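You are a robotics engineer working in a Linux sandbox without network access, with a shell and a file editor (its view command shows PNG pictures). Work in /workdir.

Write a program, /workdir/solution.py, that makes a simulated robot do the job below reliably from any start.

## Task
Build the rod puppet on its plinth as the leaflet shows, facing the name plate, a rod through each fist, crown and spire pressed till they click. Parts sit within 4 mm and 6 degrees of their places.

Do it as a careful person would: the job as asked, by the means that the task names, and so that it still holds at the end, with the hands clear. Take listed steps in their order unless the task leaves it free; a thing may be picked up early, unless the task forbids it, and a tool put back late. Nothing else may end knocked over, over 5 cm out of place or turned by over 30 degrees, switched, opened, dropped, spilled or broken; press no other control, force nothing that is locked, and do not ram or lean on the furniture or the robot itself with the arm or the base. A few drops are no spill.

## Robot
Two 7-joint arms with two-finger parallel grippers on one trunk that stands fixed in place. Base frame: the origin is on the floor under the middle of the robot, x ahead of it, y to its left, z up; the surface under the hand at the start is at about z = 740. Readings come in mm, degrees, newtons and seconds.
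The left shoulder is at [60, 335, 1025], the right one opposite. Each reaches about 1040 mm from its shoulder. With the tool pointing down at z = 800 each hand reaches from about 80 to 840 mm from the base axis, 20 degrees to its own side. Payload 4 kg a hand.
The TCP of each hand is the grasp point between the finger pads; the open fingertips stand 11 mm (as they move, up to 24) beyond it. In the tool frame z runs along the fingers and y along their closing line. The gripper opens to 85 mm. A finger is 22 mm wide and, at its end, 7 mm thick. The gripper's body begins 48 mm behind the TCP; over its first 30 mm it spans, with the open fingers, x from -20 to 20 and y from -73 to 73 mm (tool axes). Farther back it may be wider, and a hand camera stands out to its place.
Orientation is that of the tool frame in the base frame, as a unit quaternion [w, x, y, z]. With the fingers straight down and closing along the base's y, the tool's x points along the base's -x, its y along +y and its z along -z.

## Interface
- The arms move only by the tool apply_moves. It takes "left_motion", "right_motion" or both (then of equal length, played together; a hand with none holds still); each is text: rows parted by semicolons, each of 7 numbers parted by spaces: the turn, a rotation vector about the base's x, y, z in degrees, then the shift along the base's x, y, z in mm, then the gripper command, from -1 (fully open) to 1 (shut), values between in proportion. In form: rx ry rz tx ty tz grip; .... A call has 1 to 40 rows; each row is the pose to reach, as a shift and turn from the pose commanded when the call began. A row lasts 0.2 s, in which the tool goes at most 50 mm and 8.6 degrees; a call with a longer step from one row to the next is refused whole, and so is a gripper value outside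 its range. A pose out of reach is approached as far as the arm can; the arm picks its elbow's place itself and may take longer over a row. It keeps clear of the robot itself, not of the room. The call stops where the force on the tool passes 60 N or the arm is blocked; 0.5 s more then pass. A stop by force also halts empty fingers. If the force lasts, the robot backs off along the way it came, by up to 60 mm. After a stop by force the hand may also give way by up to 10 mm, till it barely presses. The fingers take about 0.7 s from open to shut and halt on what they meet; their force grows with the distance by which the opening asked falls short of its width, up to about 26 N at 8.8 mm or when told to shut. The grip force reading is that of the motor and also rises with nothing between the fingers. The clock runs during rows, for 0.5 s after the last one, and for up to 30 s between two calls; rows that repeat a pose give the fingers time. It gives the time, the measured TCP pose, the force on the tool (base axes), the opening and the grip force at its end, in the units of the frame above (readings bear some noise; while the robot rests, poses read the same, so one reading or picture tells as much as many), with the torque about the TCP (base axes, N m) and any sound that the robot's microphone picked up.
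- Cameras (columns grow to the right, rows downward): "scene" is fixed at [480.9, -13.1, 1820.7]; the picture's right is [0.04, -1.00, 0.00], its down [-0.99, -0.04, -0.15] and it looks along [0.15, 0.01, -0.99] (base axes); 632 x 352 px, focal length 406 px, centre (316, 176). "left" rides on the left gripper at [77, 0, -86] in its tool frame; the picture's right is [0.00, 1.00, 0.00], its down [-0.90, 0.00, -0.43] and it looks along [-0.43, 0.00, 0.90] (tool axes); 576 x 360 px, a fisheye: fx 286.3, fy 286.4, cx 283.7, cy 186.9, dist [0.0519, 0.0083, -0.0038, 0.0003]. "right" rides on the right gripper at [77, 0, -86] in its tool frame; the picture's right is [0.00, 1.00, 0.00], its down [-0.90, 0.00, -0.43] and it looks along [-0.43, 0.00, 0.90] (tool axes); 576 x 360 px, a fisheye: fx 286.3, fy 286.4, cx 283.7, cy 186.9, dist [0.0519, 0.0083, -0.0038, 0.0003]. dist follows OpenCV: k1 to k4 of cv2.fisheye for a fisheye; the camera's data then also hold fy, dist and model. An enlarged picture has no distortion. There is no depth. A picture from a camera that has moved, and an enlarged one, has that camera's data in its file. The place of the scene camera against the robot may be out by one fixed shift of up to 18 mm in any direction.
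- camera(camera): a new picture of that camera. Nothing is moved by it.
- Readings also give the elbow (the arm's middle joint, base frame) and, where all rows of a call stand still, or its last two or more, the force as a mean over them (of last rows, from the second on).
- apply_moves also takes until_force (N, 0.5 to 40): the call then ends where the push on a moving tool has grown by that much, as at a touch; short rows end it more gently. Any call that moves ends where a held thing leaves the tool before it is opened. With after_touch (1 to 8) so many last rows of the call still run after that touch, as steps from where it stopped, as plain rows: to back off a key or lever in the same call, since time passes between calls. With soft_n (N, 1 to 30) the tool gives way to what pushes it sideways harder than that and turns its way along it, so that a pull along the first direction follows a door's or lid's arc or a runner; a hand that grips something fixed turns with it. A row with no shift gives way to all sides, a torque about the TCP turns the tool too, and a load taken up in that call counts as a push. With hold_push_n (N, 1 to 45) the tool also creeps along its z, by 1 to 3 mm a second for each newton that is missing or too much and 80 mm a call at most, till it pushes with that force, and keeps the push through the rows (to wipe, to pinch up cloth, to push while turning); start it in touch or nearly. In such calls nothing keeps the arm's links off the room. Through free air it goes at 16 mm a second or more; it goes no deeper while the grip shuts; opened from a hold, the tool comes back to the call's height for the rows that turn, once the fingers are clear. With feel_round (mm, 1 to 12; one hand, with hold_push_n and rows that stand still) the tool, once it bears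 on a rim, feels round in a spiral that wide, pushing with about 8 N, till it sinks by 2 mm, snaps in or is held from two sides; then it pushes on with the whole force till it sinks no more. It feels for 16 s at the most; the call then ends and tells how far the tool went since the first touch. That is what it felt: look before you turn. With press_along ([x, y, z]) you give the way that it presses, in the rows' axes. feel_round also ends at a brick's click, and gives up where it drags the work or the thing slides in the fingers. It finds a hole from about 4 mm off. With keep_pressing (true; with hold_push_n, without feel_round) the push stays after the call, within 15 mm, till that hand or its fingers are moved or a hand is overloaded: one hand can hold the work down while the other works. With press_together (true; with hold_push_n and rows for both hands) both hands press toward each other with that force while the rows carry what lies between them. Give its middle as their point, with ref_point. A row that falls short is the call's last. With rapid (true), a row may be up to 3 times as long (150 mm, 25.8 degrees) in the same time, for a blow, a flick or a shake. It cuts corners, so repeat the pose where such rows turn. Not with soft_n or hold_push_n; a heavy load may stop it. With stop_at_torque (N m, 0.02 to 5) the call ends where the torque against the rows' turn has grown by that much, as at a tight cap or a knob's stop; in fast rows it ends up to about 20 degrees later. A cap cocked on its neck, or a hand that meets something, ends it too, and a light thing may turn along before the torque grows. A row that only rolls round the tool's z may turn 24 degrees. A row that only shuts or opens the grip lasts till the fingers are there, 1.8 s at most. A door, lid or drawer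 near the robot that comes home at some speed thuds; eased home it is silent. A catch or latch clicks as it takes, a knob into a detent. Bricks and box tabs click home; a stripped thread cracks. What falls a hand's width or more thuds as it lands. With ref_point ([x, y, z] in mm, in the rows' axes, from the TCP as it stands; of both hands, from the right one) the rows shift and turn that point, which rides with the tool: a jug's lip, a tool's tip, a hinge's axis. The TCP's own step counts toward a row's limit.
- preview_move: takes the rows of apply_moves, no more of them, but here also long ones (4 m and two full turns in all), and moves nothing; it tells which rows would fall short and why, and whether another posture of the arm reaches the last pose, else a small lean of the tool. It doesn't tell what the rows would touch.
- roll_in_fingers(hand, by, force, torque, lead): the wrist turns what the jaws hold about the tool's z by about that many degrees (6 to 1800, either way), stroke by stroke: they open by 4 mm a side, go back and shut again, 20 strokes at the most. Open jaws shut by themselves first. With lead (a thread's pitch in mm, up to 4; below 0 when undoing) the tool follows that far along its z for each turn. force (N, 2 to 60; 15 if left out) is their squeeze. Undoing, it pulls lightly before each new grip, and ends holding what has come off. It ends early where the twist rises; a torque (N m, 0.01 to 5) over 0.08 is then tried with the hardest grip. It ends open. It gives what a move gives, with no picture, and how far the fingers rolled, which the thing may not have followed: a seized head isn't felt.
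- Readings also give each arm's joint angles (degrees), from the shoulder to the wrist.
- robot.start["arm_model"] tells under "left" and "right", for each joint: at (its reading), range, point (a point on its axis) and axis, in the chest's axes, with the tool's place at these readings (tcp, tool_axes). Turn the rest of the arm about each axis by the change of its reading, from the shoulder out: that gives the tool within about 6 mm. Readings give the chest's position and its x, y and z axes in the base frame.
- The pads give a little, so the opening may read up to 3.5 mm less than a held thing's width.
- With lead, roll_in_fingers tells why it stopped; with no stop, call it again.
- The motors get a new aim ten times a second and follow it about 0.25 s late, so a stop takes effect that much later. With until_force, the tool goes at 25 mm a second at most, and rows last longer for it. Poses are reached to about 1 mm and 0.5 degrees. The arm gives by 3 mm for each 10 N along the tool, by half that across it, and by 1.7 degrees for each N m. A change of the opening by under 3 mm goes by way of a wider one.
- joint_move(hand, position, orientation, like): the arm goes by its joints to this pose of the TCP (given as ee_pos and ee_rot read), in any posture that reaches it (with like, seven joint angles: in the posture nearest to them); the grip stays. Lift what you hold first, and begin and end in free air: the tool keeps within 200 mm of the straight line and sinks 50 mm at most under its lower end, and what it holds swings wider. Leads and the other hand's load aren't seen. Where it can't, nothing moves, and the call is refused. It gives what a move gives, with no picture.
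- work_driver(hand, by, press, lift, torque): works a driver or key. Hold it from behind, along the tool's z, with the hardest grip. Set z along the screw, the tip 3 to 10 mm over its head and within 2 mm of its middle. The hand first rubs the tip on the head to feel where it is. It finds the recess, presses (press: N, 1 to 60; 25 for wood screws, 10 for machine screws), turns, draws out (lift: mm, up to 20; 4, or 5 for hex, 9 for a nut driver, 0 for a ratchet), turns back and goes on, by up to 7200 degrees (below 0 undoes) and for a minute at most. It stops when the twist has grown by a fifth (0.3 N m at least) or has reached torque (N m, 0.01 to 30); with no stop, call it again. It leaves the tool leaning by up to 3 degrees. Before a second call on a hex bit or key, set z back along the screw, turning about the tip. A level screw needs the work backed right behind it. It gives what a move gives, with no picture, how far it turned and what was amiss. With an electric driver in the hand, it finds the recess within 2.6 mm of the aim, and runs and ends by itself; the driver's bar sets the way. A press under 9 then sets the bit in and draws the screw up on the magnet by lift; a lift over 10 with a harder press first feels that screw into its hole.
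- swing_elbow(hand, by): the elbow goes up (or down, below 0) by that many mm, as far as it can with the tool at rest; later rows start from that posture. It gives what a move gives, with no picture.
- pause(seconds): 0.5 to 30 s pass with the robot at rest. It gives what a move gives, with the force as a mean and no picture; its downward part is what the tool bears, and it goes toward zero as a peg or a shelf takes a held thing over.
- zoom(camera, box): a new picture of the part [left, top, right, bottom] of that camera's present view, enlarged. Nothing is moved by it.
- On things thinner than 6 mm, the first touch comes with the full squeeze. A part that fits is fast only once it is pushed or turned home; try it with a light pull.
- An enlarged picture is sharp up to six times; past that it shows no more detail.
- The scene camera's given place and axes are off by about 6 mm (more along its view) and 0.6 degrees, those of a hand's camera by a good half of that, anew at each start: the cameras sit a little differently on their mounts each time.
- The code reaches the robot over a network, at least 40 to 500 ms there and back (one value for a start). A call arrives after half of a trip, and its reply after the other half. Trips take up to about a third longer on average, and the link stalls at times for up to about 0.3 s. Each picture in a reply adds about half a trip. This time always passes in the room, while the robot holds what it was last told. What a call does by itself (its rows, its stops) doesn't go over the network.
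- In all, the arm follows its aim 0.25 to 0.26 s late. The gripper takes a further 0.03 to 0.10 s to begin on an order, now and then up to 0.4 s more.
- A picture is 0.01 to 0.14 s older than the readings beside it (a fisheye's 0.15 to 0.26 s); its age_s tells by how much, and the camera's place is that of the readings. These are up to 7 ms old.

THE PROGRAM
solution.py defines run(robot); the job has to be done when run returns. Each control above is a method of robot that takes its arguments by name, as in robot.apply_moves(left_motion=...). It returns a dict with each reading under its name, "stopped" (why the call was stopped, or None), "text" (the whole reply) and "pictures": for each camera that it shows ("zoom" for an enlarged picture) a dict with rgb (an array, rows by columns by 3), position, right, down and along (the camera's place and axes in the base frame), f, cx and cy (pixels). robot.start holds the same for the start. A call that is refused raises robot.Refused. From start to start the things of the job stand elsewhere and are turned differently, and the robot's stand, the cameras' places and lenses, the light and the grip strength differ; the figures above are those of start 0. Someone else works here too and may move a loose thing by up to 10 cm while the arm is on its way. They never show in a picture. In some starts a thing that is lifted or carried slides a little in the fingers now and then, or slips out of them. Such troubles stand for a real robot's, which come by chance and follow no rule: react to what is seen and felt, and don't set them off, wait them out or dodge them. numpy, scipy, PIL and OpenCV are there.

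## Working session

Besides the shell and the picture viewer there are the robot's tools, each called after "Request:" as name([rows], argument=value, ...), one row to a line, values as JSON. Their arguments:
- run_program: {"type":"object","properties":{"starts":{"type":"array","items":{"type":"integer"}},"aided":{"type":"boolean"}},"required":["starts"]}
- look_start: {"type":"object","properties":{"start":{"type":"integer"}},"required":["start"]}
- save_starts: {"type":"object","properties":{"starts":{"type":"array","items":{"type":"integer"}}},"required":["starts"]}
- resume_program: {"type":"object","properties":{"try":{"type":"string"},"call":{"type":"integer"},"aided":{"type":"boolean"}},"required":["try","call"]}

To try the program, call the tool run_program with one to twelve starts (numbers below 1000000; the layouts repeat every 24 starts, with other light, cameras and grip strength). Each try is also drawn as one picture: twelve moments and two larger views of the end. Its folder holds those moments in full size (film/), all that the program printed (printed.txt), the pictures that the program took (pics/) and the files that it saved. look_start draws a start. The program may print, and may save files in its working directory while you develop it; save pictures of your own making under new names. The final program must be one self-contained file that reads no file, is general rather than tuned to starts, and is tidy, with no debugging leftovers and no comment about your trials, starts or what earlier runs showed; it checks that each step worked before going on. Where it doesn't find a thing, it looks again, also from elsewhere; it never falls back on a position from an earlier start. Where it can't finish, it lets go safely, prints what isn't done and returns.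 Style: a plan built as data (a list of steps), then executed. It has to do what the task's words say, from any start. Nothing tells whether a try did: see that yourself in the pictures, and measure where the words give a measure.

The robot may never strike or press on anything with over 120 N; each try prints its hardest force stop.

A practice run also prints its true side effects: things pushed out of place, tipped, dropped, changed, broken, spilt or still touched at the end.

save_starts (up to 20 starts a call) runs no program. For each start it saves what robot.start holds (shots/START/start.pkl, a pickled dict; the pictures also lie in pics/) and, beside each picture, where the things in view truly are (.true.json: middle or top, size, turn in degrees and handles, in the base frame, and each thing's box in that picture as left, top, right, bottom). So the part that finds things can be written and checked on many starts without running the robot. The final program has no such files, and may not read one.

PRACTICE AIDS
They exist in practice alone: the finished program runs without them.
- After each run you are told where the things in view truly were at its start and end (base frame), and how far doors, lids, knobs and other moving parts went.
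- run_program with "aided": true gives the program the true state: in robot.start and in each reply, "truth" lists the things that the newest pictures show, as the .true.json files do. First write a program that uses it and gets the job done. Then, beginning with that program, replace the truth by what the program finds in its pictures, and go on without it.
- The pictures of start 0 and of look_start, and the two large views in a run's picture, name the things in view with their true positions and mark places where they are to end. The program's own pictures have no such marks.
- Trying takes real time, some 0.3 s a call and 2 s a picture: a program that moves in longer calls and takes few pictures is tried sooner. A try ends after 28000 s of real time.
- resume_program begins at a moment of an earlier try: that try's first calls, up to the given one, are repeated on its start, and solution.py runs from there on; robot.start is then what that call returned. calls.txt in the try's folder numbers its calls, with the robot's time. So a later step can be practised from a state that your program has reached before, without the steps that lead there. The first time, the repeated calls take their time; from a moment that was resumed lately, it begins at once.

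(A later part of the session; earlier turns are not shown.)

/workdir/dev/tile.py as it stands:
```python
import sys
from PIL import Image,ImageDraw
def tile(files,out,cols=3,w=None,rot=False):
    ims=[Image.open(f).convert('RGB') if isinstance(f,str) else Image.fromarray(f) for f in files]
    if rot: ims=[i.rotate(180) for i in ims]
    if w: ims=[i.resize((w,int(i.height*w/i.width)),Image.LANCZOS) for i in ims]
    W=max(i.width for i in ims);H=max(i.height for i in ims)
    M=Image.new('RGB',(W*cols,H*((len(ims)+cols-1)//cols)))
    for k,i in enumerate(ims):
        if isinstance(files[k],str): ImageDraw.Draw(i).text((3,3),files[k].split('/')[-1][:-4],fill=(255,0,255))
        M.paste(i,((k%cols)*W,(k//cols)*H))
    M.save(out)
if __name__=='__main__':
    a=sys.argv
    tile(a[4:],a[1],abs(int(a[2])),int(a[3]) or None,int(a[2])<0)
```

View /workdir/dev/t.png

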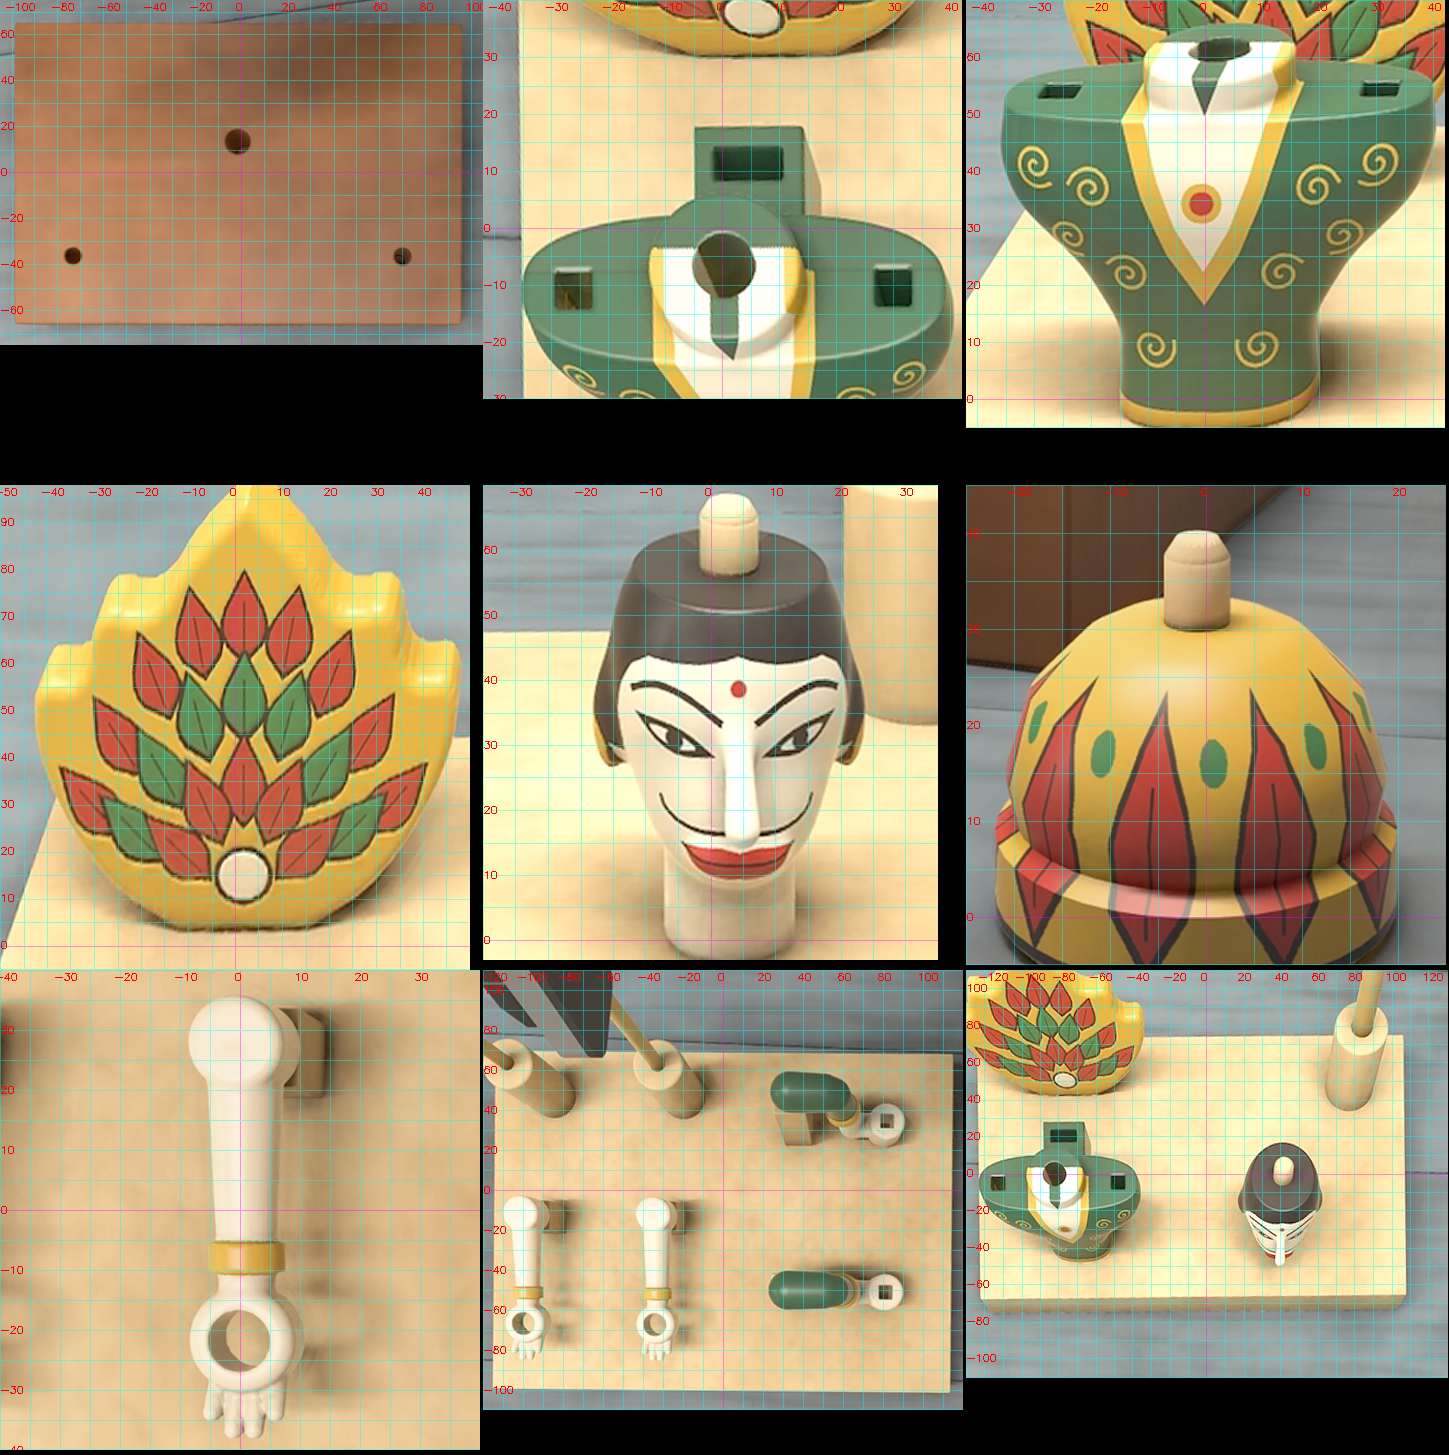

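```bash
cd /workdir && ls && ls src dev && wc -l src/* dev/*
```

```text
dev
pics
runs
shots
solution.py
src
start0
dev:
base.py
collect_base.py
kin_test.py
lib.py
m0.png
m1.png
m1.py
m2.png
m3.png
mont.py
ortho.py
rect.py
showpart.py
t.png
t1.py
t2.png
tile.py

src:
00_head.py
10_geom.py
20_shapes.py
25_models.py
30_kin.py
40_vision.py
      18 src/00_head.py
      85 src/10_geom.py
     153 src/20_shapes.py
      78 src/25_models.py
      75 src/30_kin.py
     235 src/40_vision.py
      55 dev/base.py
      50 dev/collect_base.py
      10 dev/kin_test.py
      13 dev/lib.py
    6837 dev/m0.png
    6332 dev/m1.png
      16 dev/m1.py
    6814 dev/m2.png
    6495 dev/m3.png
      17 dev/mont.py
      16 dev/ortho.py
      26 dev/rect.py
      12 dev/showpart.py
    8293 dev/t.png
      13 dev/t1.py
    6603 dev/t2.png
      15 dev/tile.py
   42261 total
```

```bash
cd /workdir && cat src/00_head.py src/10_geom.py src/20_shapes.py src/25_models.py
```

```text
"""Builds the rod puppet on its plinth, in the order of the leaflet.

The job is the list PLAN at the end of this file.  Every step finds its part by fitting a model of
it to pictures of the hand cameras, plans a grasp that is clear and in reach at both ends, lines the
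part up under the eyes of both hands, feels it home and checks in new pictures that it sits.

Lengths are in mm, angles in degrees, forces in N.  A pose is a 4 x 4 matrix.
"""
import itertools
import math
from dataclasses import dataclass, field
from functools import cached_property, lru_cache

import cv2
import numpy as np
from scipy import ndimage
from scipy.spatial.transform import Rotation


# ---------------------------------------------------------------------------------------- geometry

X, Y, Z = np.eye(3)
norm = np.linalg.norm


def unit(v):
    v = np.asarray(v, float)
    return v / np.maximum(norm(v, axis=-1, keepdims=True), 1e-9)


def rot(vector):
    """Rotation matrices of rotation vectors."""
    return Rotation.from_rotvec(vector, degrees=True).as_matrix()


def rotvec(matrix):
    return Rotation.from_matrix(matrix).as_rotvec(degrees=True)


def pose(position=(0, 0, 0), rotation=np.eye(3)):
    position, rotation = np.asarray(position, float), np.asarray(rotation, float)
    T = np.zeros(np.broadcast_shapes(position.shape[:-1], rotation.shape[:-2]) + (4, 4))
    T[..., :3, :3], T[..., :3, 3], T[..., 3, 3] = rotation, position, 1
    return T


def inv(T):
    back = np.swapaxes(T[..., :3, :3], -1, -2)
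    return pose(-(back @ T[..., :3, 3:])[..., 0], back)


def place(T, points):
    """Points of a frame in the outer frame; a stack of poses gives a stack of results."""
    points = np.asarray(points, float)
    shift = T[..., :3, 3] if points.ndim == 1 else T[..., None, :3, 3]
    return points @ np.swapaxes(T[..., :3, :3], -1, -2) + shift


def shifted(T, by):
    return pose(T[..., :3, 3] + by, T[..., :3, :3])


def turned(T, vector, about):
    """The pose turned by a rotation vector about a point."""
    R = rot(vector)
    return pose(about - R @ about, R) @ T


def axes_from(z, y):
    """Rotations with this z axis and a y axis as near to y as can be."""
    z = unit(z)
    x = unit(np.cross(y, z))
    return np.stack([x, np.cross(z, x), z * np.ones_like(x)], -1)


def swing(a, b):
    """The shortest rotation vector that turns direction a into direction b."""
    across = np.cross(a, b)
    if norm(across) < 1e-9:
        across = 1e-9 * np.cross(a, [0.6, 0.48, 0.64])
    return across / norm(across) * math.degrees(math.atan2(norm(across), np.dot(a, b)))


def angle(a, b):
    return np.degrees(np.arccos(np.clip(np.sum(unit(a) * unit(b), -1), -1, 1)))


def heading(azimuth, elevation=0.0):
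    a, e = np.radians(azimuth), np.radians(elevation)
    return np.stack(np.broadcast_arrays(np.cos(e) * np.cos(a), np.cos(e) * np.sin(a), np.sin(e)), -1)


def between(A, B, shares):
    """Poses on the straight way from A to B."""
    shares = np.asarray(shares, float)[:, None]
    turn = rot(shares * rotvec(B[:3, :3] @ A[:3, :3].T))
    return pose(A[:3, 3] + shares * (B[:3, 3] - A[:3, 3]), turn @ A[:3, :3])


def gap(A, B):
    """Distance and angle between two poses."""
    return norm(A[:3, 3] - B[:3, 3]), norm(rotvec(A[:3, :3] @ B[:3, :3].T))


# ------------------------------------------------------------------------------- models of the things

TABLE_Z = 740.0
BLUE, WOOD, RED, GOLD, GREEN, WHITE, BLACK, BROWN, CANE = (1 << i for i in range(9))

_angles = np.linspace(0, 2 * np.pi, 48, endpoint=False)
CIRCLE = np.stack([np.cos(_angles), np.sin(_angles)], 1)
SQUARE = np.array([[1, 1], [-1, 1], [-1, -1], [1, -1.0]])


def stack(section, levels, colour, at=np.eye(4)):
    """A solid of scaled copies of a section.  A level is (z, half width[, half depth]); the colour
    is one for all, or one for each band between levels."""
    levels = np.array([(l[0], l[1], l[-1]) for l in levels], float)
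    levels = np.vstack([levels[0] * Z[::-1], levels, levels[-1] * Z[::-1]])
    rings = np.zeros((len(levels), len(section), 3))
    rings[..., :2], rings[..., 2] = section * levels[:, None, 1:], levels[:, :1]
    bands = np.broadcast_to(colour, len(levels) - 3)
    return place(at, rings), np.r_[bands[0], bands, bands[-1]]


def lathe(levels, colour, x=0.0, y=0.0):
    return stack(CIRCLE, levels, colour, pose([x, y, 0]))


def block(x, y, half_x, half_y, bottom, top, colour):
    return stack(SQUARE, [(bottom, half_x, half_y), (top, half_x, half_y)], colour, pose([x, y, 0]))


def limb(a, b, radius_a, radius_b, colour):
    """A tapered rod with round ends."""
    a, b = np.array(a, float), np.array(b, float)
    arc = np.radians([80, 60, 40, 20, 0])
    levels = [(-radius_a * np.sin(t), radius_a * np.cos(t)) for t in arc]
    levels += [(norm(b - a) + radius_b * np.sin(t), radius_b * np.cos(t)) for t in arc[::-1]]
    return stack(CIRCLE[::2], levels, colour, pose(a, rot(swing(Z, unit(b - a)))))


def drum(bottom, top, radius, fillet):
    """Levels of a cylinder with rounded rims."""
    arc = np.radians([0, 30, 60, 90])
    return ([(bottom + fillet * (1 - np.cos(t)), radius - fillet * (1 - np.sin(t))) for t in arc]
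            + [(top - fillet * (1 - np.cos(t)), radius - fillet * (1 - np.sin(t))) for t in arc[::-1]])


def tenon(half_x, half_y, length, colour=WOOD):
    return stack(SQUARE, [(-length, half_x - 1, half_y - 1), (2 - length, half_x, half_y), (1, half_x, half_y)], colour)


def hole(section, x, y, z, half_x, half_y=None, facing=1):
    """The rim of a hole in a level face that looks up (1) or down (-1)."""
    rim = np.c_[section * [half_x, half_y or half_x] + [x, y], np.full(len(section), z)]
    return rim, facing * Z


class Shape:
    """A rigid thing's edges, coloured surface and distance field, in its own frame."""

    def __init__(self, solids, holes=(), cell=1.0):
        self.solids, self.holes, self.cell = solids, holes, cell
        corners = np.vstack([rings.reshape(-1, 3) for rings, _ in solids])
        self.low, self.high = corners.min(0), corners.max(0)
        self.centre = (self.low + self.high) / 2
        self.radius = norm(corners - self.centre, axis=1).max()

    @staticmethod
    def _faces(rings):
        after = np.roll(rings, -1, 1)
        return np.cross(after[1:] - rings[:-1], rings[1:] - after[:-1]) / 2

    @cached_property
    def edges(self):
        """Short pieces of edge: middle, run, the normals of both faces, whether it shows as a line
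        inside the outline, and its colour."""
        found = []

        def add(a, b, n1, n2, colour, painted):
            a, b, n1, n2 = (np.broadcast_to(v, a.shape).reshape(-1, 3) for v in (a, b, n1, n2))
            bend = np.sum(n1 * n2, 1)
            colour, painted = (np.broadcast_to(v, (np.size(v), len(a) // np.size(v))).ravel()
                               for v in (np.reshape(colour, (-1, 1)), np.reshape(painted, (-1, 1))))
            keep = ((bend < 0.9999) | painted) & (norm(b - a, axis=1) > 1e-3)
            found.append(np.c_[a, b, n1, n2, (bend < 0.72) | painted, colour][keep])

        for rings, colours in self.solids:
            normals = unit(self._faces(rings))
            add(rings[1:-1], np.roll(rings, -1, 1)[1:-1], normals[:-1], normals[1:],
                colours[:-1] | colours[1:], colours[:-1] & colours[1:] == 0)
            add(rings[:-1], rings[1:], np.roll(normals, 1, 1), normals, colours, False)
        for rim, normal in self.holes:
            add(rim, np.roll(rim, -1, 0), normal, normal, 0, True)
        found = np.vstack(found)
        counts = np.ceil(norm(found[:, 3:6] - found[:, :3], axis=1) / self.cell).astype(int)
        share = np.concatenate([(np.arange(n) + 0.5) for n in counts])[:, None]
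        found = np.repeat(found, counts, 0)
        run = (found[:, 3:6] - found[:, :3]) / np.repeat(counts, counts)[:, None]
        return (found[:, :3] + share * run, run, found[:, 6:9], found[:, 9:12],
                found[:, 12] > 0, found[:, 13].astype(int))

    @cached_property
    def _skin(self):
        """Random points, normals and colours, evenly and densely spread over every solid."""
        rng, rows = np.random.default_rng(0), []
        for rings, colours in self.solids:
            faces = self._faces(rings)
            area = norm(faces, axis=-1)
            picks = rng.choice(area.size, int(area.sum() * 9 / self.cell ** 2), p=area.ravel() / area.sum())
            i, j = np.divmod(picks, area.shape[1])
            k = (j + 1) % area.shape[1]
            w0, w1 = (norm(rings[n, k] - rings[n, j], axis=1) for n in (i, i + 1))
            r, s = rng.random((2, len(i)))
            t = (r * (w0 + w1) / (w0 + np.sqrt(w0 ** 2 + r * (w1 ** 2 - w0 ** 2))))[:, None]
            near, far = ((1 - s[:, None]) * rings[n, j] + s[:, None] * rings[n, k] for n in (i, i + 1))
            rows.append(np.c_[(1 - t) * near + t * far, unit(faces[i, j]), colours[i]])
        return rng.permutation(np.vstack(rows))

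    @cached_property
    def _field(self):
        origin = self.low - 12 * self.cell
        size = np.ceil((self.high - origin) / self.cell).astype(int) + 13
        points = self._skin[:, :3]
        cells = tuple(np.rint((points - origin) / self.cell).astype(int).T)
        owner = np.full(size, -1, np.int32)
        owner[cells] = np.arange(len(points))
        nearest = owner[tuple(ndimage.distance_transform_edt(owner < 0, return_distances=False, return_indices=True))]
        grid = origin + self.cell * np.moveaxis(np.indices(size), 0, -1)
        distance = norm(grid - points[nearest], axis=-1)
        distance[owner >= 0] = 0
        inside = ndimage.binary_erosion(ndimage.binary_fill_holes(owner >= 0), np.ones((3, 3, 3)))
        return origin, np.where(inside, -distance - self.cell, distance).astype(np.float32)

    def distance(self, points):
        """Distance of points from the surface; negative inside."""
        origin, values = self._field
        cells = np.clip(np.rint((points - origin) / self.cell), 0, np.array(values.shape) - 1).astype(int)
        near = values[cells[..., 0], cells[..., 1], cells[..., 2]]
        beyond = norm(points - origin - cells * self.cell, axis=-1)
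        return np.where(beyond > self.cell, np.hypot(near, beyond) + 0.3 * np.minimum(near, beyond), near)

    @cached_property
    def surface(self):
        """Points, normals and colours of the outer surface, in random order."""
        skin = self._skin[:20000]
        skin = skin[self.distance(skin[:, :3]) > -0.5]
        return skin[:, :3], skin[:, 3:6], skin[:, 6].astype(int)

    @cached_property
    def cloud(self):
        """Surface points about 4 mm apart."""
        points = self.surface[0]
        return points[np.unique(np.rint(points / (4 * self.cell)), axis=0, return_index=True)[1]]


# The puppet's frame has its origin on the plinth at the centre hole and its back towards +y.  A part's
# origin is where it rests on the part below: the foot of its bore or the root of its tenon.

SHOULDER, ELBOW, FIST = np.array([28, 0, 54.0]), np.array([44, 0, -30.0]), np.array([0, -50, 0.0])
WING_SLOT = np.array([0, 30, 41.0])
TRAY_HEIGHT = 20.0

PLINTH = Shape([block(0, -14, 98, 66, -30, 0, BROWN)],
               [hole(CIRCLE, 0, 0, 0, 5.5), hole(CIRCLE, 72, -50, 0, 3.7), hole(CIRCLE, -72, -50, 0, 3.7)], cell=2)

CENTRE_ROD = Shape([lathe([(0, 3.4), (3, 4.9), (221, 4.9), (224, 3.4)], CANE)])

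HAND_ROD = Shape([lathe([(0, 1.8), (3, 3), (181, 3)], CANE),
                  lathe([(179, 4), (181, 6.5), (196, 6.5), (199, 5), (201, 2)], RED)])

SKIRT = Shape([lathe([(0, 33), (2, 34), (93, 21), (95, 20)], WHITE | BROWN | CANE)],
              [hole(CIRCLE, 0, 0, 95, 5.6), hole(CIRCLE, 0, 0, 0, 5.6, facing=-1)])

BELT = Shape([lathe([(0, 19), (2, 21), (12, 21), (14, 19)], RED)],
             [hole(CIRCLE, 0, 0, 14, 5.6), hole(CIRCLE, 0, 0, 0, 5.6, facing=-1)])

COLLAR = Shape([lathe([(0, 15), (1.5, 16.4), (8, 16.4), (11, 12)], GOLD)],
               [hole(CIRCLE, 0, 0, 11, 5.6), hole(CIRCLE, 0, 0, 0, 5.6, facing=-1)])

TORSO = Shape([stack(np.sign(CIRCLE) * abs(CIRCLE) ** 0.85,
                     [(0, 17, 13), (10, 17, 13), (18, 19.5, 13.3), (26, 25, 14.2), (34, 32, 15), (42, 37, 15),
                      (48, 38, 14), (52.5, 37.3, 12.8), (54, 36, 11.8)], [GREEN] * 3 + [GREEN | WHITE | GOLD] * 5),
               lathe([(53, 13), (58, 13), (59.5, 12.3), (60, 11)], GREEN | WHITE),
               block(0, 23.5, 9.5, 13.5, 23, WING_SLOT[2], GREEN)],
              [hole(CIRCLE, 0, 0, 60, 5.6), hole(CIRCLE, 0, 0, 0, 5.6, facing=-1), hole(SQUARE, *WING_SLOT, 6.4, 3.2),
               hole(SQUARE, *SHOULDER, 3.4), hole(SQUARE, *SHOULDER * [-1, 1, 1], 3.4)])

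_wing_half = np.array([(12, 0), (25, 6), (36, 19), (43, 36), (45, 49), (43.5, 55), (37, 55), (33, 60), (31, 70),
                       (24, 70), (18, 73), (8, 86)], float)
_wing_outline = np.vstack([_wing_half, [0, 92], _wing_half[::-1] * [-1, 1]]) - [0, 40]
WING = Shape([stack(_wing_outline, [(-4, 0.97), (-3.6, 0.99), (-2.6, 1), (2.6, 1), (3.6, 0.99), (4, 0.97)],
                    [GOLD] * 4 + [GOLD | RED | GREEN], pose([0, 0, 40], rot(X * 90))),
              tenon(6, 2.8, 14)])

HEAD = Shape([lathe([(0, 9), (1, 10), (16, 10)], WHITE),
              stack(CIRCLE, [(11, 5, 6), (14, 10, 12), (22, 14.5, 16), (32, 17.5, 18.5), (42, 18, 19), (52, 16.5, 17),
                             (57, 14.5, 15), (58, 13, 13.5)], [WHITE | BLACK] * 4 + [BLACK] * 3),
              limb([0, -16, 37], [0, -27, 27], 2.5, 2.5, WHITE),
              limb([17, 1, 36], [17, 1, 27], 2.5, 2.5, BLACK | GOLD),
              limb([-17, 1, 36], [-17, 1, 27], 2.5, 2.5, BLACK | GOLD),
              lathe([(57, 4.5), (64, 4.5), (66, 3.2)], WOOD)],
             [hole(CIRCLE, 0, 0, 0, 5.6, facing=-1)])

CROWN = Shape([lathe([(0, 21), (7, 21), (8.5, 19), (14, 19.5), (20, 18), (26, 13), (30, 5)], GOLD | RED),
               lathe([(29, 3.5), (37, 3.5), (39, 2.3)], WOOD)])

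SPIRE = Shape([lathe([(0, 9), (9, 9), (12, 6), (17, 7.3), (23, 3.5), (25, 4.4), (32, 1.1)], RED)])

UPPER_ARM_SHAPE = Shape([limb([0, 0, 4.5], [17, 0, 3], 7.8, 7.5, GREEN),
                         limb([17, 0, 3], [21, 0, -11], 7.5, 6.7, GREEN),
                         stack(CIRCLE, drum(-3, 3, 7.8, 1), GOLD, pose([22.2, 0, -14])),
                         limb([22.5, 0, -17], [28, 0, -38], 6.3, 6, WHITE),
                         limb([28, 0, -38], [38, 0, -38], 6, 5.7, WHITE),
                         lathe(drum(ELBOW[2] - 16, ELBOW[2], 8.5, 2), WHITE, x=ELBOW[0]),
                         tenon(3, 3, 14)],
                        [hole(SQUARE, *ELBOW, 3.4), hole(SQUARE, *ELBOW - 16 * Z, 3.4, facing=-1)])

FOREARM_SHAPE = Shape([lathe(drum(0, 13, 8, 2), WHITE),
                       limb([0, -2, 6.5], [0, -38, 6.5], 6.4, 5, WHITE),
                       stack(CIRCLE, drum(33, 38.5, 6.4, 1), GOLD, pose([0, 0, 6.5], rot(X * 90))),
                       lathe(drum(1.5, 11.5, 9, 3), WHITE, y=FIST[1]),
                       limb([-4, -60, 7], [4, -60, 7], 3, 3, WHITE),
                       tenon(3, 3, 14)],
                      [hole(CIRCLE, *FIST + 11.5 * Z, 5.2)])

BODY_TRAY = Shape([block(0, 0, 115, 70, 0, TRAY_HEIGHT, WOOD), lathe(drum(19, 65, 13, 1), WOOD, 85, 45)], cell=2)

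LIMB_TRAY = Shape([block(0, 0, 115, 85, 0, TRAY_HEIGHT, WOOD),
                   *(lathe(drum(19, 56, 10, 1), WOOD, x, 62) for x in (-85, -20)),
                   *(block(x, 0, 7, 7, 19, 36, WOOD) for x in (-85, -25)),
                   *(block(38, y, 7, 7, 19, 72, WOOD) for y in (45, -35))], cell=1.5)
```

```bash
cd /workdir && cat src/30_kin.py src/40_vision.py dev/lib.py dev/t1.py
```

```text
# -------------------------------------------------------------------------------------- kinematics

UPPER_ARM, FOREARM, WRIST_TO_TCP = 420.8, 314.4, 309.6
SWIVELS = np.arange(-60, 101, 10.0)


def _spin(axis, degrees):
    """Rotations about the y (1) or z (2) axis."""
    c, s = np.cos(np.radians(degrees)), np.sin(np.radians(degrees))
    i, j = (axis + 1) % 3, (axis + 2) % 3
    R = np.zeros(np.shape(degrees) + (3, 3))
    R[..., axis, axis], R[..., i, i], R[..., j, j], R[..., j, i], R[..., i, j] = 1, c, c, s, -s
    return R


def _zyz(R):
    return np.degrees(np.stack([np.arctan2(R[..., 1, 2], R[..., 0, 2]),
                                np.arccos(np.clip(R[..., 2, 2], -1, 1)),
                                np.arctan2(R[..., 2, 1], -R[..., 2, 0])], -1))


def wrap(degrees):
    return (degrees + 180) % 360 - 180


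class Chain:
    """An arm as ball shoulder, hinged elbow and ball wrist: near enough to plan postures with."""

    def __init__(self, model, chest):
        points, axes = np.array(model["point"]), np.array(model["axis"])
        self.shoulder = np.array([*points[0, :2], 0.0]) + chest
        self.outward = np.sign(points[0, 1])
        self.limits = np.array(model["range"])
        along = {0: Z, 2: points[3] - points[1], 4: points[5] - points[3], 6: points[6] - points[5]}
        self.signs = np.array([np.sign(axes[i] @ along[i]) if i in along else 1 for i in range(7)])
        self.flange = np.eye(3)
        bare = self.forward(np.array(model["at"]))[0][:3, :3]
        self.flange = rot(Z * round(rotvec(bare.T @ np.array(model["tool_axes"]).T)[2] / 90) * 90)

    def forward(self, q):
        """Tool pose, elbow and wrist at these joint angles."""
        a = q * self.signs
        R = _spin(2, a[..., 0]) @ _spin(1, a[..., 1]) @ _spin(2, a[..., 2])
        elbow = self.shoulder + UPPER_ARM * R[..., 2]
        R = R @ _spin(1, a[..., 3])
        wrist = elbow + FOREARM * R[..., 2]
        R = R @ _spin(2, a[..., 4]) @ _spin(1, a[..., 5]) @ _spin(2, a[..., 6]) @ self.flange
        return pose(wrist + WRIST_TO_TCP * R[..., 2], R), elbow, wrist

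    def postures(self, T):
        """Joint angles [..., posture, 7] for every elbow swivel and either bend of the wrist."""
        T = T[..., None, :, :]
        span = T[..., :3, 3] - WRIST_TO_TCP * T[..., :3, 2] - self.shoulder
        d = np.clip(norm(span, axis=-1, keepdims=True), 150, UPPER_ARM + FOREARM - 0.01)
        along = unit(span)
        up = unit(Z - along * along[..., 2:])
        side = np.cross(up, along) * self.outward
        foot = (UPPER_ARM ** 2 - FOREARM ** 2 + d ** 2) / (2 * d)
        swivel = np.radians(SWIVELS)[:, None]
        elbow = foot * along + np.sqrt(UPPER_ARM ** 2 - foot ** 2) * (np.cos(swivel) * up + np.sin(swivel) * side)
        fore = d * along - elbow
        hinge = np.cross(elbow, fore)
        wrist = _zyz(np.swapaxes(axes_from(fore, hinge), -1, -2) @ T[..., :3, :3] @ self.flange.T)
        q = np.concatenate([_zyz(axes_from(elbow, hinge)), angle(elbow, fore)[..., None], wrist], -1)
        flipped = q * [1, 1, 1, 1, 1, -1, 1] + [0, 0, 0, 0, 180, 0, 180]
        return wrap(np.concatenate([q, flipped], -2) * self.signs)

    def strain(self, q):
        """0 for an easy posture, growing towards joint limits and singular postures; inf past them."""
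        room = np.minimum(q - self.limits[:, 0], self.limits[:, 1] - q)
        cost = np.sum(np.clip(1 - room / [25, 20, 25, 30, 30, 20, 30], 0, None) ** 2, -1) * 3
        cost += 4 * np.clip(1 - abs(q[..., 5]) / 40, 0, None) ** 2 + 3 * np.clip(1 - q[..., 1] / 25, 0, None) ** 2
        return np.where(room.min(-1) < 5, np.inf, cost)


# ------------------------------------------------------------------------------------------ vision

@dataclass(eq=False)
class Body:
    """A thing in the room; its pose is None while it isn't known."""
    name: str
    shape: Shape
    pose: np.ndarray = None

    @property
    def centre(self):
        return place(self.pose, self.shape.centre)

    def distance(self, points):
        return self.shape.distance((points - self.pose[:3, 3]) @ self.pose[:3, :3])


def camera_pose(picture):
    R = np.stack([picture["right"], picture["down"], picture["along"]], 1)
    return pose(picture["position"], Rotation.from_matrix(R).as_matrix())


def to_pixels(lens, points):
    """Pixel indices of points in a camera's frame."""
    x, y, z = np.moveaxis(points, -1, 0)
    if lens.get("model") == "fisheye":
        r = np.maximum(np.hypot(x, y), 1e-9)
        t = np.arctan2(r, z)
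        scale = t * np.polyval([*lens["dist"][::-1], 1], np.minimum(t, 1.5) ** 2) / r
    else:
        scale = 1 / np.maximum(z, 1e-3)
    return np.stack([lens["cx"] - 0.5 + lens["f"] * x * scale,
                     lens["cy"] - 0.5 + lens.get("fy", lens["f"]) * y * scale], -1)


class View:
    """A picture with its camera's pose and the spheres of the robot that stood in its way."""

    def __init__(self, picture, correction=np.eye(4), screens=np.zeros((0, 4))):
        self.lens, self.rgb, self.screens = picture, picture["rgb"], screens
        self.pose = camera_pose(picture) @ correction
        self.size = np.array(self.rgb.shape[1::-1])

    @cached_property
    def shades(self):
        return cv2.GaussianBlur(np.log(self.rgb.astype(np.float32) + 25), (0, 0), 1.0)

    def project(self, points):
        return to_pixels(self.lens, (points - self.pose[:3, 3]) @ self.pose[:3, :3])

    def holds(self, pixels, border=0):
        return np.all((pixels >= border) & (pixels <= self.size - 1 - border), -1)


def hidden(points, eye, bodies, screens):
    """Which of the points a body or a sphere (x, y, z, radius) hides from the eye."""
    rays, length = unit(eye - points), norm(eye - points, axis=1)
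    covered = np.zeros(len(points), bool)
    if len(screens):
        along = np.clip(rays @ screens[:, :3].T - np.sum(rays * points, 1)[:, None], 0, length[:, None])
        apart = np.sum((screens[:, :3] - points[:, None]) ** 2, -1)
        covered = np.any(apart - along ** 2 < screens[:, 3] ** 2, 1)
    for body in bodies:
        along = np.sum((body.centre - points) * rays, 1)
        reach = body.shape.radius + 1
        live = np.flatnonzero(~covered & (along > -reach)
                              & (norm(points + along[:, None] * rays - body.centre, axis=1) < reach))
        gone = np.maximum(along[live] - reach, 0)
        while len(live):
            free = body.distance(points[live] + gone[:, None] * rays[live])
            hit = free < 0.1
            covered[live[hit]] = True
            gone = gone + np.maximum(free, 0.7 * body.shape.cell)
            on = ~hit & (gone < np.minimum(along[live] + reach, length[live]))
            live, gone = live[on], gone[on]
    return covered


def outline(body, eye, bodies, screens, count=400):
    """Points on the edges of a body that show from the eye, their outward normals across the line of
    sight, their colours, and the length of edge that each stands for."""
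    middle, run, n1, n2, line, colour = body.shape.edges
    sight = unit(place(inv(body.pose), eye) - middle)
    a, b = np.sum(n1 * sight, 1), np.sum(n2 * sight, 1)
    rim = a * b < 0
    across = np.cross(run, sight)
    length = np.cumsum(norm(across, axis=1) * (rim | line & (np.minimum(a, b) > 0.15)))
    pick = np.unique(np.searchsorted(length, (np.arange(count) + 0.5) * length[-1] / count))
    outward = unit(n1[pick] + n2[pick])
    across = unit(across[pick])
    across *= np.where(np.sum(across * outward, 1) < 0, -1, 1)[:, None]
    off = np.where(rim[pick, None], across, outward + 0.5 * sight[pick]) * 1.5 * body.shape.cell
    seen = ~hidden(place(body.pose, middle[pick] + off), eye, bodies, screens)
    return (place(body.pose, middle[pick][seen]), across[seen] @ body.pose[:3, :3].T,
            np.where(rim[pick], colour[pick], 0)[seen], length[-1] / len(pick))


class Probe:
    """The edge strengths of a picture along short lines across a body's outline."""
    SAMPLES = 81

    def __init__(self, body, view, bodies, reach):
        self.body, self.view = body, view
        eye = view.pose[:3, 3]
        points, normals, colours, self.piece = outline(body, eye, bodies, view.screens)
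        pixels = view.project(points)
        inside = view.holds(pixels, 4)
        self.points, self.normals, self.colours, pixels = (v[inside] for v in (points, normals, colours, pixels))
        self.pixels = pixels
        if not inside.any():
            self.strength = np.zeros((0, self.SAMPLES))
            return
        self.across = view.project(self.points + self.normals) - pixels
        run = unit(view.project(self.points + np.cross(self.normals, unit(eye - self.points))) - pixels)
        scale = np.median(norm(self.across, axis=1))
        self.blur = max(0.15, 0.8 / scale)
        self.offsets = np.linspace(-1, 1, self.SAMPLES) * max(reach, 6 * self.blur)
        self.step = self.offsets[1] - self.offsets[0]
        lines = pixels[:, None] + self.offsets[:, None] * self.across[:, None]
        profile = sum(cv2.remap(view.shades, (lines + k * run[:, None]).astype(np.float32), None, cv2.INTER_LINEAR,
                                borderMode=cv2.BORDER_REPLICATE) for k in (-1.5, 0, 1.5)) / 3
        width = max(0.7 / scale / self.step, 0.7)
        slope = ndimage.gaussian_filter1d(profile, width, axis=1, order=1) * 2.5 * math.hypot(width, 1.3 / scale / self.step)
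        self.slope = np.sqrt(np.mean(slope ** 2, -1) + 2 * np.var(slope, -1))
        self.strength = self.slope / (self.slope + 0.12)

    def levers(self, about):
        """How far each point moves along its normal for a shift (mm) and a turn (degrees)."""
        return np.c_[self.normals, np.radians(np.cross(self.points - about, self.normals))]

    def peaks(self, width):
        """For each line the offset and strength of the likeliest edge."""
        s = self.slope
        is_peak = (s[:, 1:-1] >= s[:, :-2]) & (s[:, 1:-1] > s[:, 2:])
        merit = is_peak * self.strength[:, 1:-1] ** 2 / (1 + (self.offsets[1:-1] / width) ** 2)
        rows, k = np.arange(len(s)), merit.argmax(1) + 1
        a, b, c = s[rows, k - 1], s[rows, k], s[rows, k + 1]
        offset = self.offsets[k] + self.step * np.clip((a - c) / (2 * np.minimum(a - 2 * b + c, -1e-9)), -1, 1)
        return offset, np.clip((b - 0.025) / 0.1, 0, 1) * is_peak[rows, k - 1]


@dataclass
class Fit:
    """How well a fitted body matches the pictures: the share of its outline that lies on edges, the
    length of outline in sight, and the information on its shift and turn about its centre."""
    match: float
    length: float
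    information: np.ndarray

    def doubt(self, body, point):
        """The standard deviation of a point of the body along its worst direction."""
        arm = np.radians(np.cross(np.eye(3), point - body.centre)).T
        J = np.c_[np.eye(3), arm]
        return math.sqrt(np.linalg.eigvalsh(J @ np.linalg.solve(self.information, J.T))[-1])


def nudged(T, change, about):
    return shifted(turned(T, change[3:], about), change[:3])


def spread(shift, turn, axes=np.eye(3)):
    """A square root of the covariance of a shift and a turn whose deviations lie along these axes."""
    root = np.zeros((6, 6))
    root[:3, :3], root[3:, 3:] = axes * shift, axes * turn
    return root


def _coarse(body, views, bodies, root, rng):
    """Moves the body within its spread to where its outline gathers the most edge."""
    reach = float(np.clip(2.5 * (norm(root[:3], 2) + 0.012 * body.shape.radius * norm(root[3:], 2)), 2, 12))
    probes = [p for p in (Probe(body, v, bodies, reach) for v in views) if len(p.points)]
    if not probes:
        return
    levers = np.vstack([p.levers(body.centre) / p.step for p in probes]) @ root
    strength = np.vstack([ndimage.maximum_filter1d(p.strength, 3, axis=1) for p in probes]) ** 2
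    strength -= strength.mean(1, keepdims=True)
    strength[:, [0, -1]] = 0
    rows = np.arange(len(levers))[::max(1, len(levers) // 300)]
    tries = rng.normal(size=(2500, 6))
    tries[:300] *= 0.3
    for jitter in (0.35, 0.2, 0.1, 0.05, 0):
        columns = np.clip(tries @ levers[rows].T + Probe.SAMPLES / 2, 0, Probe.SAMPLES - 1).astype(int)
        score = strength[rows, columns].mean(1) - 0.002 * np.sum(tries ** 2, 1)
        best = tries[np.argsort(-score)[:25]]
        tries = np.vstack([best, np.repeat(best, 30, 0) + jitter * rng.normal(size=(750, 6))])
    body.pose = nudged(body.pose, root @ best[0], body.centre)


def fit(spreads, views, others=()):
    """Fits the poses of bodies, each within its spread, to the edges in the views.  Every view may
    turn a little by itself, so that bodies seen together are placed truly against each other."""
    bodies = list(spreads)
    everything = bodies + [b for b in others if b not in spreads]
    rng = np.random.default_rng(0)
    start = {b: (b.pose, b.centre) for b in bodies}
    for body, share in itertools.product(bodies, (1, 0.35)):
        _coarse(body, views, everything, spreads[body] * share, rng)
    n = 6 * len(bodies)
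    slack = np.zeros((len(views), 3))
    given = [v.pose for v in views]
    for width in (1.0, 0.6, 0.4, 0.3):
        H, g = np.zeros((n + slack.size,) * 2), np.zeros(n + slack.size)
        H[n:, n:], g[n:] = np.eye(slack.size) / 0.07 ** 2, -slack.ravel() / 0.07 ** 2
        tally = {b: np.zeros(2) for b in bodies}
        for i, body in enumerate(bodies):
            own = slice(6 * i, 6 * i + 6)
            prior = np.linalg.inv(spreads[body] @ spreads[body].T)
            drift = np.r_[body.centre - start[body][1], rotvec(body.pose[:3, :3] @ start[body][0][:3, :3].T)]
            H[own, own] += prior
            g[own] -= prior @ drift
            for k, view in enumerate(views):
                probe = Probe(body, view, everything, 3 * width)
                if not len(probe.points):
                    continue
                tolerance = max(width, 1.5 * probe.blur)
                offset, trust = probe.peaks(tolerance)
                J = np.zeros((len(offset), len(g)))
                J[:, own] = probe.levers(body.centre)
                J[:, n + 3 * k:n + 3 * k + 3] = -probe.levers(view.pose[:3, 3])[:, 3:]
                weight = trust / (1 + (offset / tolerance) ** 2) ** 2 * probe.piece / 6 / probe.blur ** 2
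                H += J.T @ (J * weight[:, None])
                g += J.T @ (offset * weight)
                tally[body] += probe.piece * np.array([np.sum(trust * (abs(offset) < 0.3 + 1.5 * probe.blur)), len(trust)])
        change = np.linalg.solve(H, g)
        for i, body in enumerate(bodies):
            body.pose = nudged(body.pose, change[6 * i:6 * i + 6], body.centre)
        slack += change[n:].reshape(-1, 3)
        for view, T, turn in zip(views, given, slack):
            view.pose = turned(T, turn, T[:3, 3])
    for view, T in zip(views, given):
        view.pose = T
    return {b: Fit(tally[b][0] / max(tally[b][1], 1e-9), tally[b][1], H[6 * i:6 * i + 6, 6 * i:6 * i + 6])
            for i, b in enumerate(bodies)}

import glob,pickle,time,sys,json
sys.path.insert(0,'/workdir/dev')
from tile import tile
exec(compile(''.join(open(f).read() for f in sorted(glob.glob('/workdir/src/*.py'))),'/workdir/dev/all.py','exec'))
open('/workdir/dev/all.py','w').write(''.join(open(f).read() for f in sorted(glob.glob('/workdir/src/*.py'))))
def load(f): return pickle.load(open(sorted(glob.glob(f))[-1],'rb'))
def overlay(view,bodies,others=(),s=1,rot180=False,crop=None):
    im=cv2.resize(view.rgb,None,fx=s,fy=s,interpolation=cv2.INTER_CUBIC)
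    for b in bodies:
        P=outline(b,view.pose[:3,3],[*bodies,*others],view.screens,count=300)[0]
        for u,v in (view.project(P)+.5)*s-.5:
            if 0<=u<im.shape[1] and 0<=v<im.shape[0]: cv2.circle(im,(int(u*16),int(v*16)),14,(0,255,255),-1,cv2.LINE_AA,4)
    return np.ascontiguousarray(im[::-1,::-1]) if rot180 else im
from lib import *
V=lambda n:View(load(f'runs/006_start2/{n}.pkl'))
def P(c,yaw,off): return pose(c,rot(Z*yaw))@pose(off)
jobs=[('plinth_top',PLINTH,P([712,-63,770],-108,[0,14,0])),('torso_top',TORSO,P([814,302,760],-98,[0,-11,0])),('torso_side',TORSO,P([814,302,760],-98,[0,-11,0])),
('wing_top',WING,P([884,298,760],-98,[0,0,0])),('head_20',HEAD,P([786,200,760],-98,[0,5,0])),('crown',CROWN,P([551,-154,740],0,[0,0,0])),
('ua_15',UPPER_ARM_SHAPE,P([612,-373,812],-97,[-22,0,0])),('fa_55',FOREARM_SHAPE,P([629,-290,777],-97,[0,29,0])),('skirt',SKIRT,P([549,151,740],0,[0,0,0]))]
ims=[]
for n,S,T in jobs:
    t=time.time();S.edges;S._field;t1=time.time()
    b=Body(n,S,T);v=V(n);f=fit({b:spread([3,3,3],[1.5,1.5,2])},[v])[b]
    print(n,round(f.match,2),round(f.length),(b.pose[:3,3]-T[:3,3]).round(1),rotvec(b.pose[:3,:3]@T[:3,:3].T).round(1),round(t1-t,2),round(time.time()-t1,2),len(S.edges[0]))
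    ims.append(overlay(v,[b],rot180=True))
tile(ims,'dev/t.png',3,480)
```

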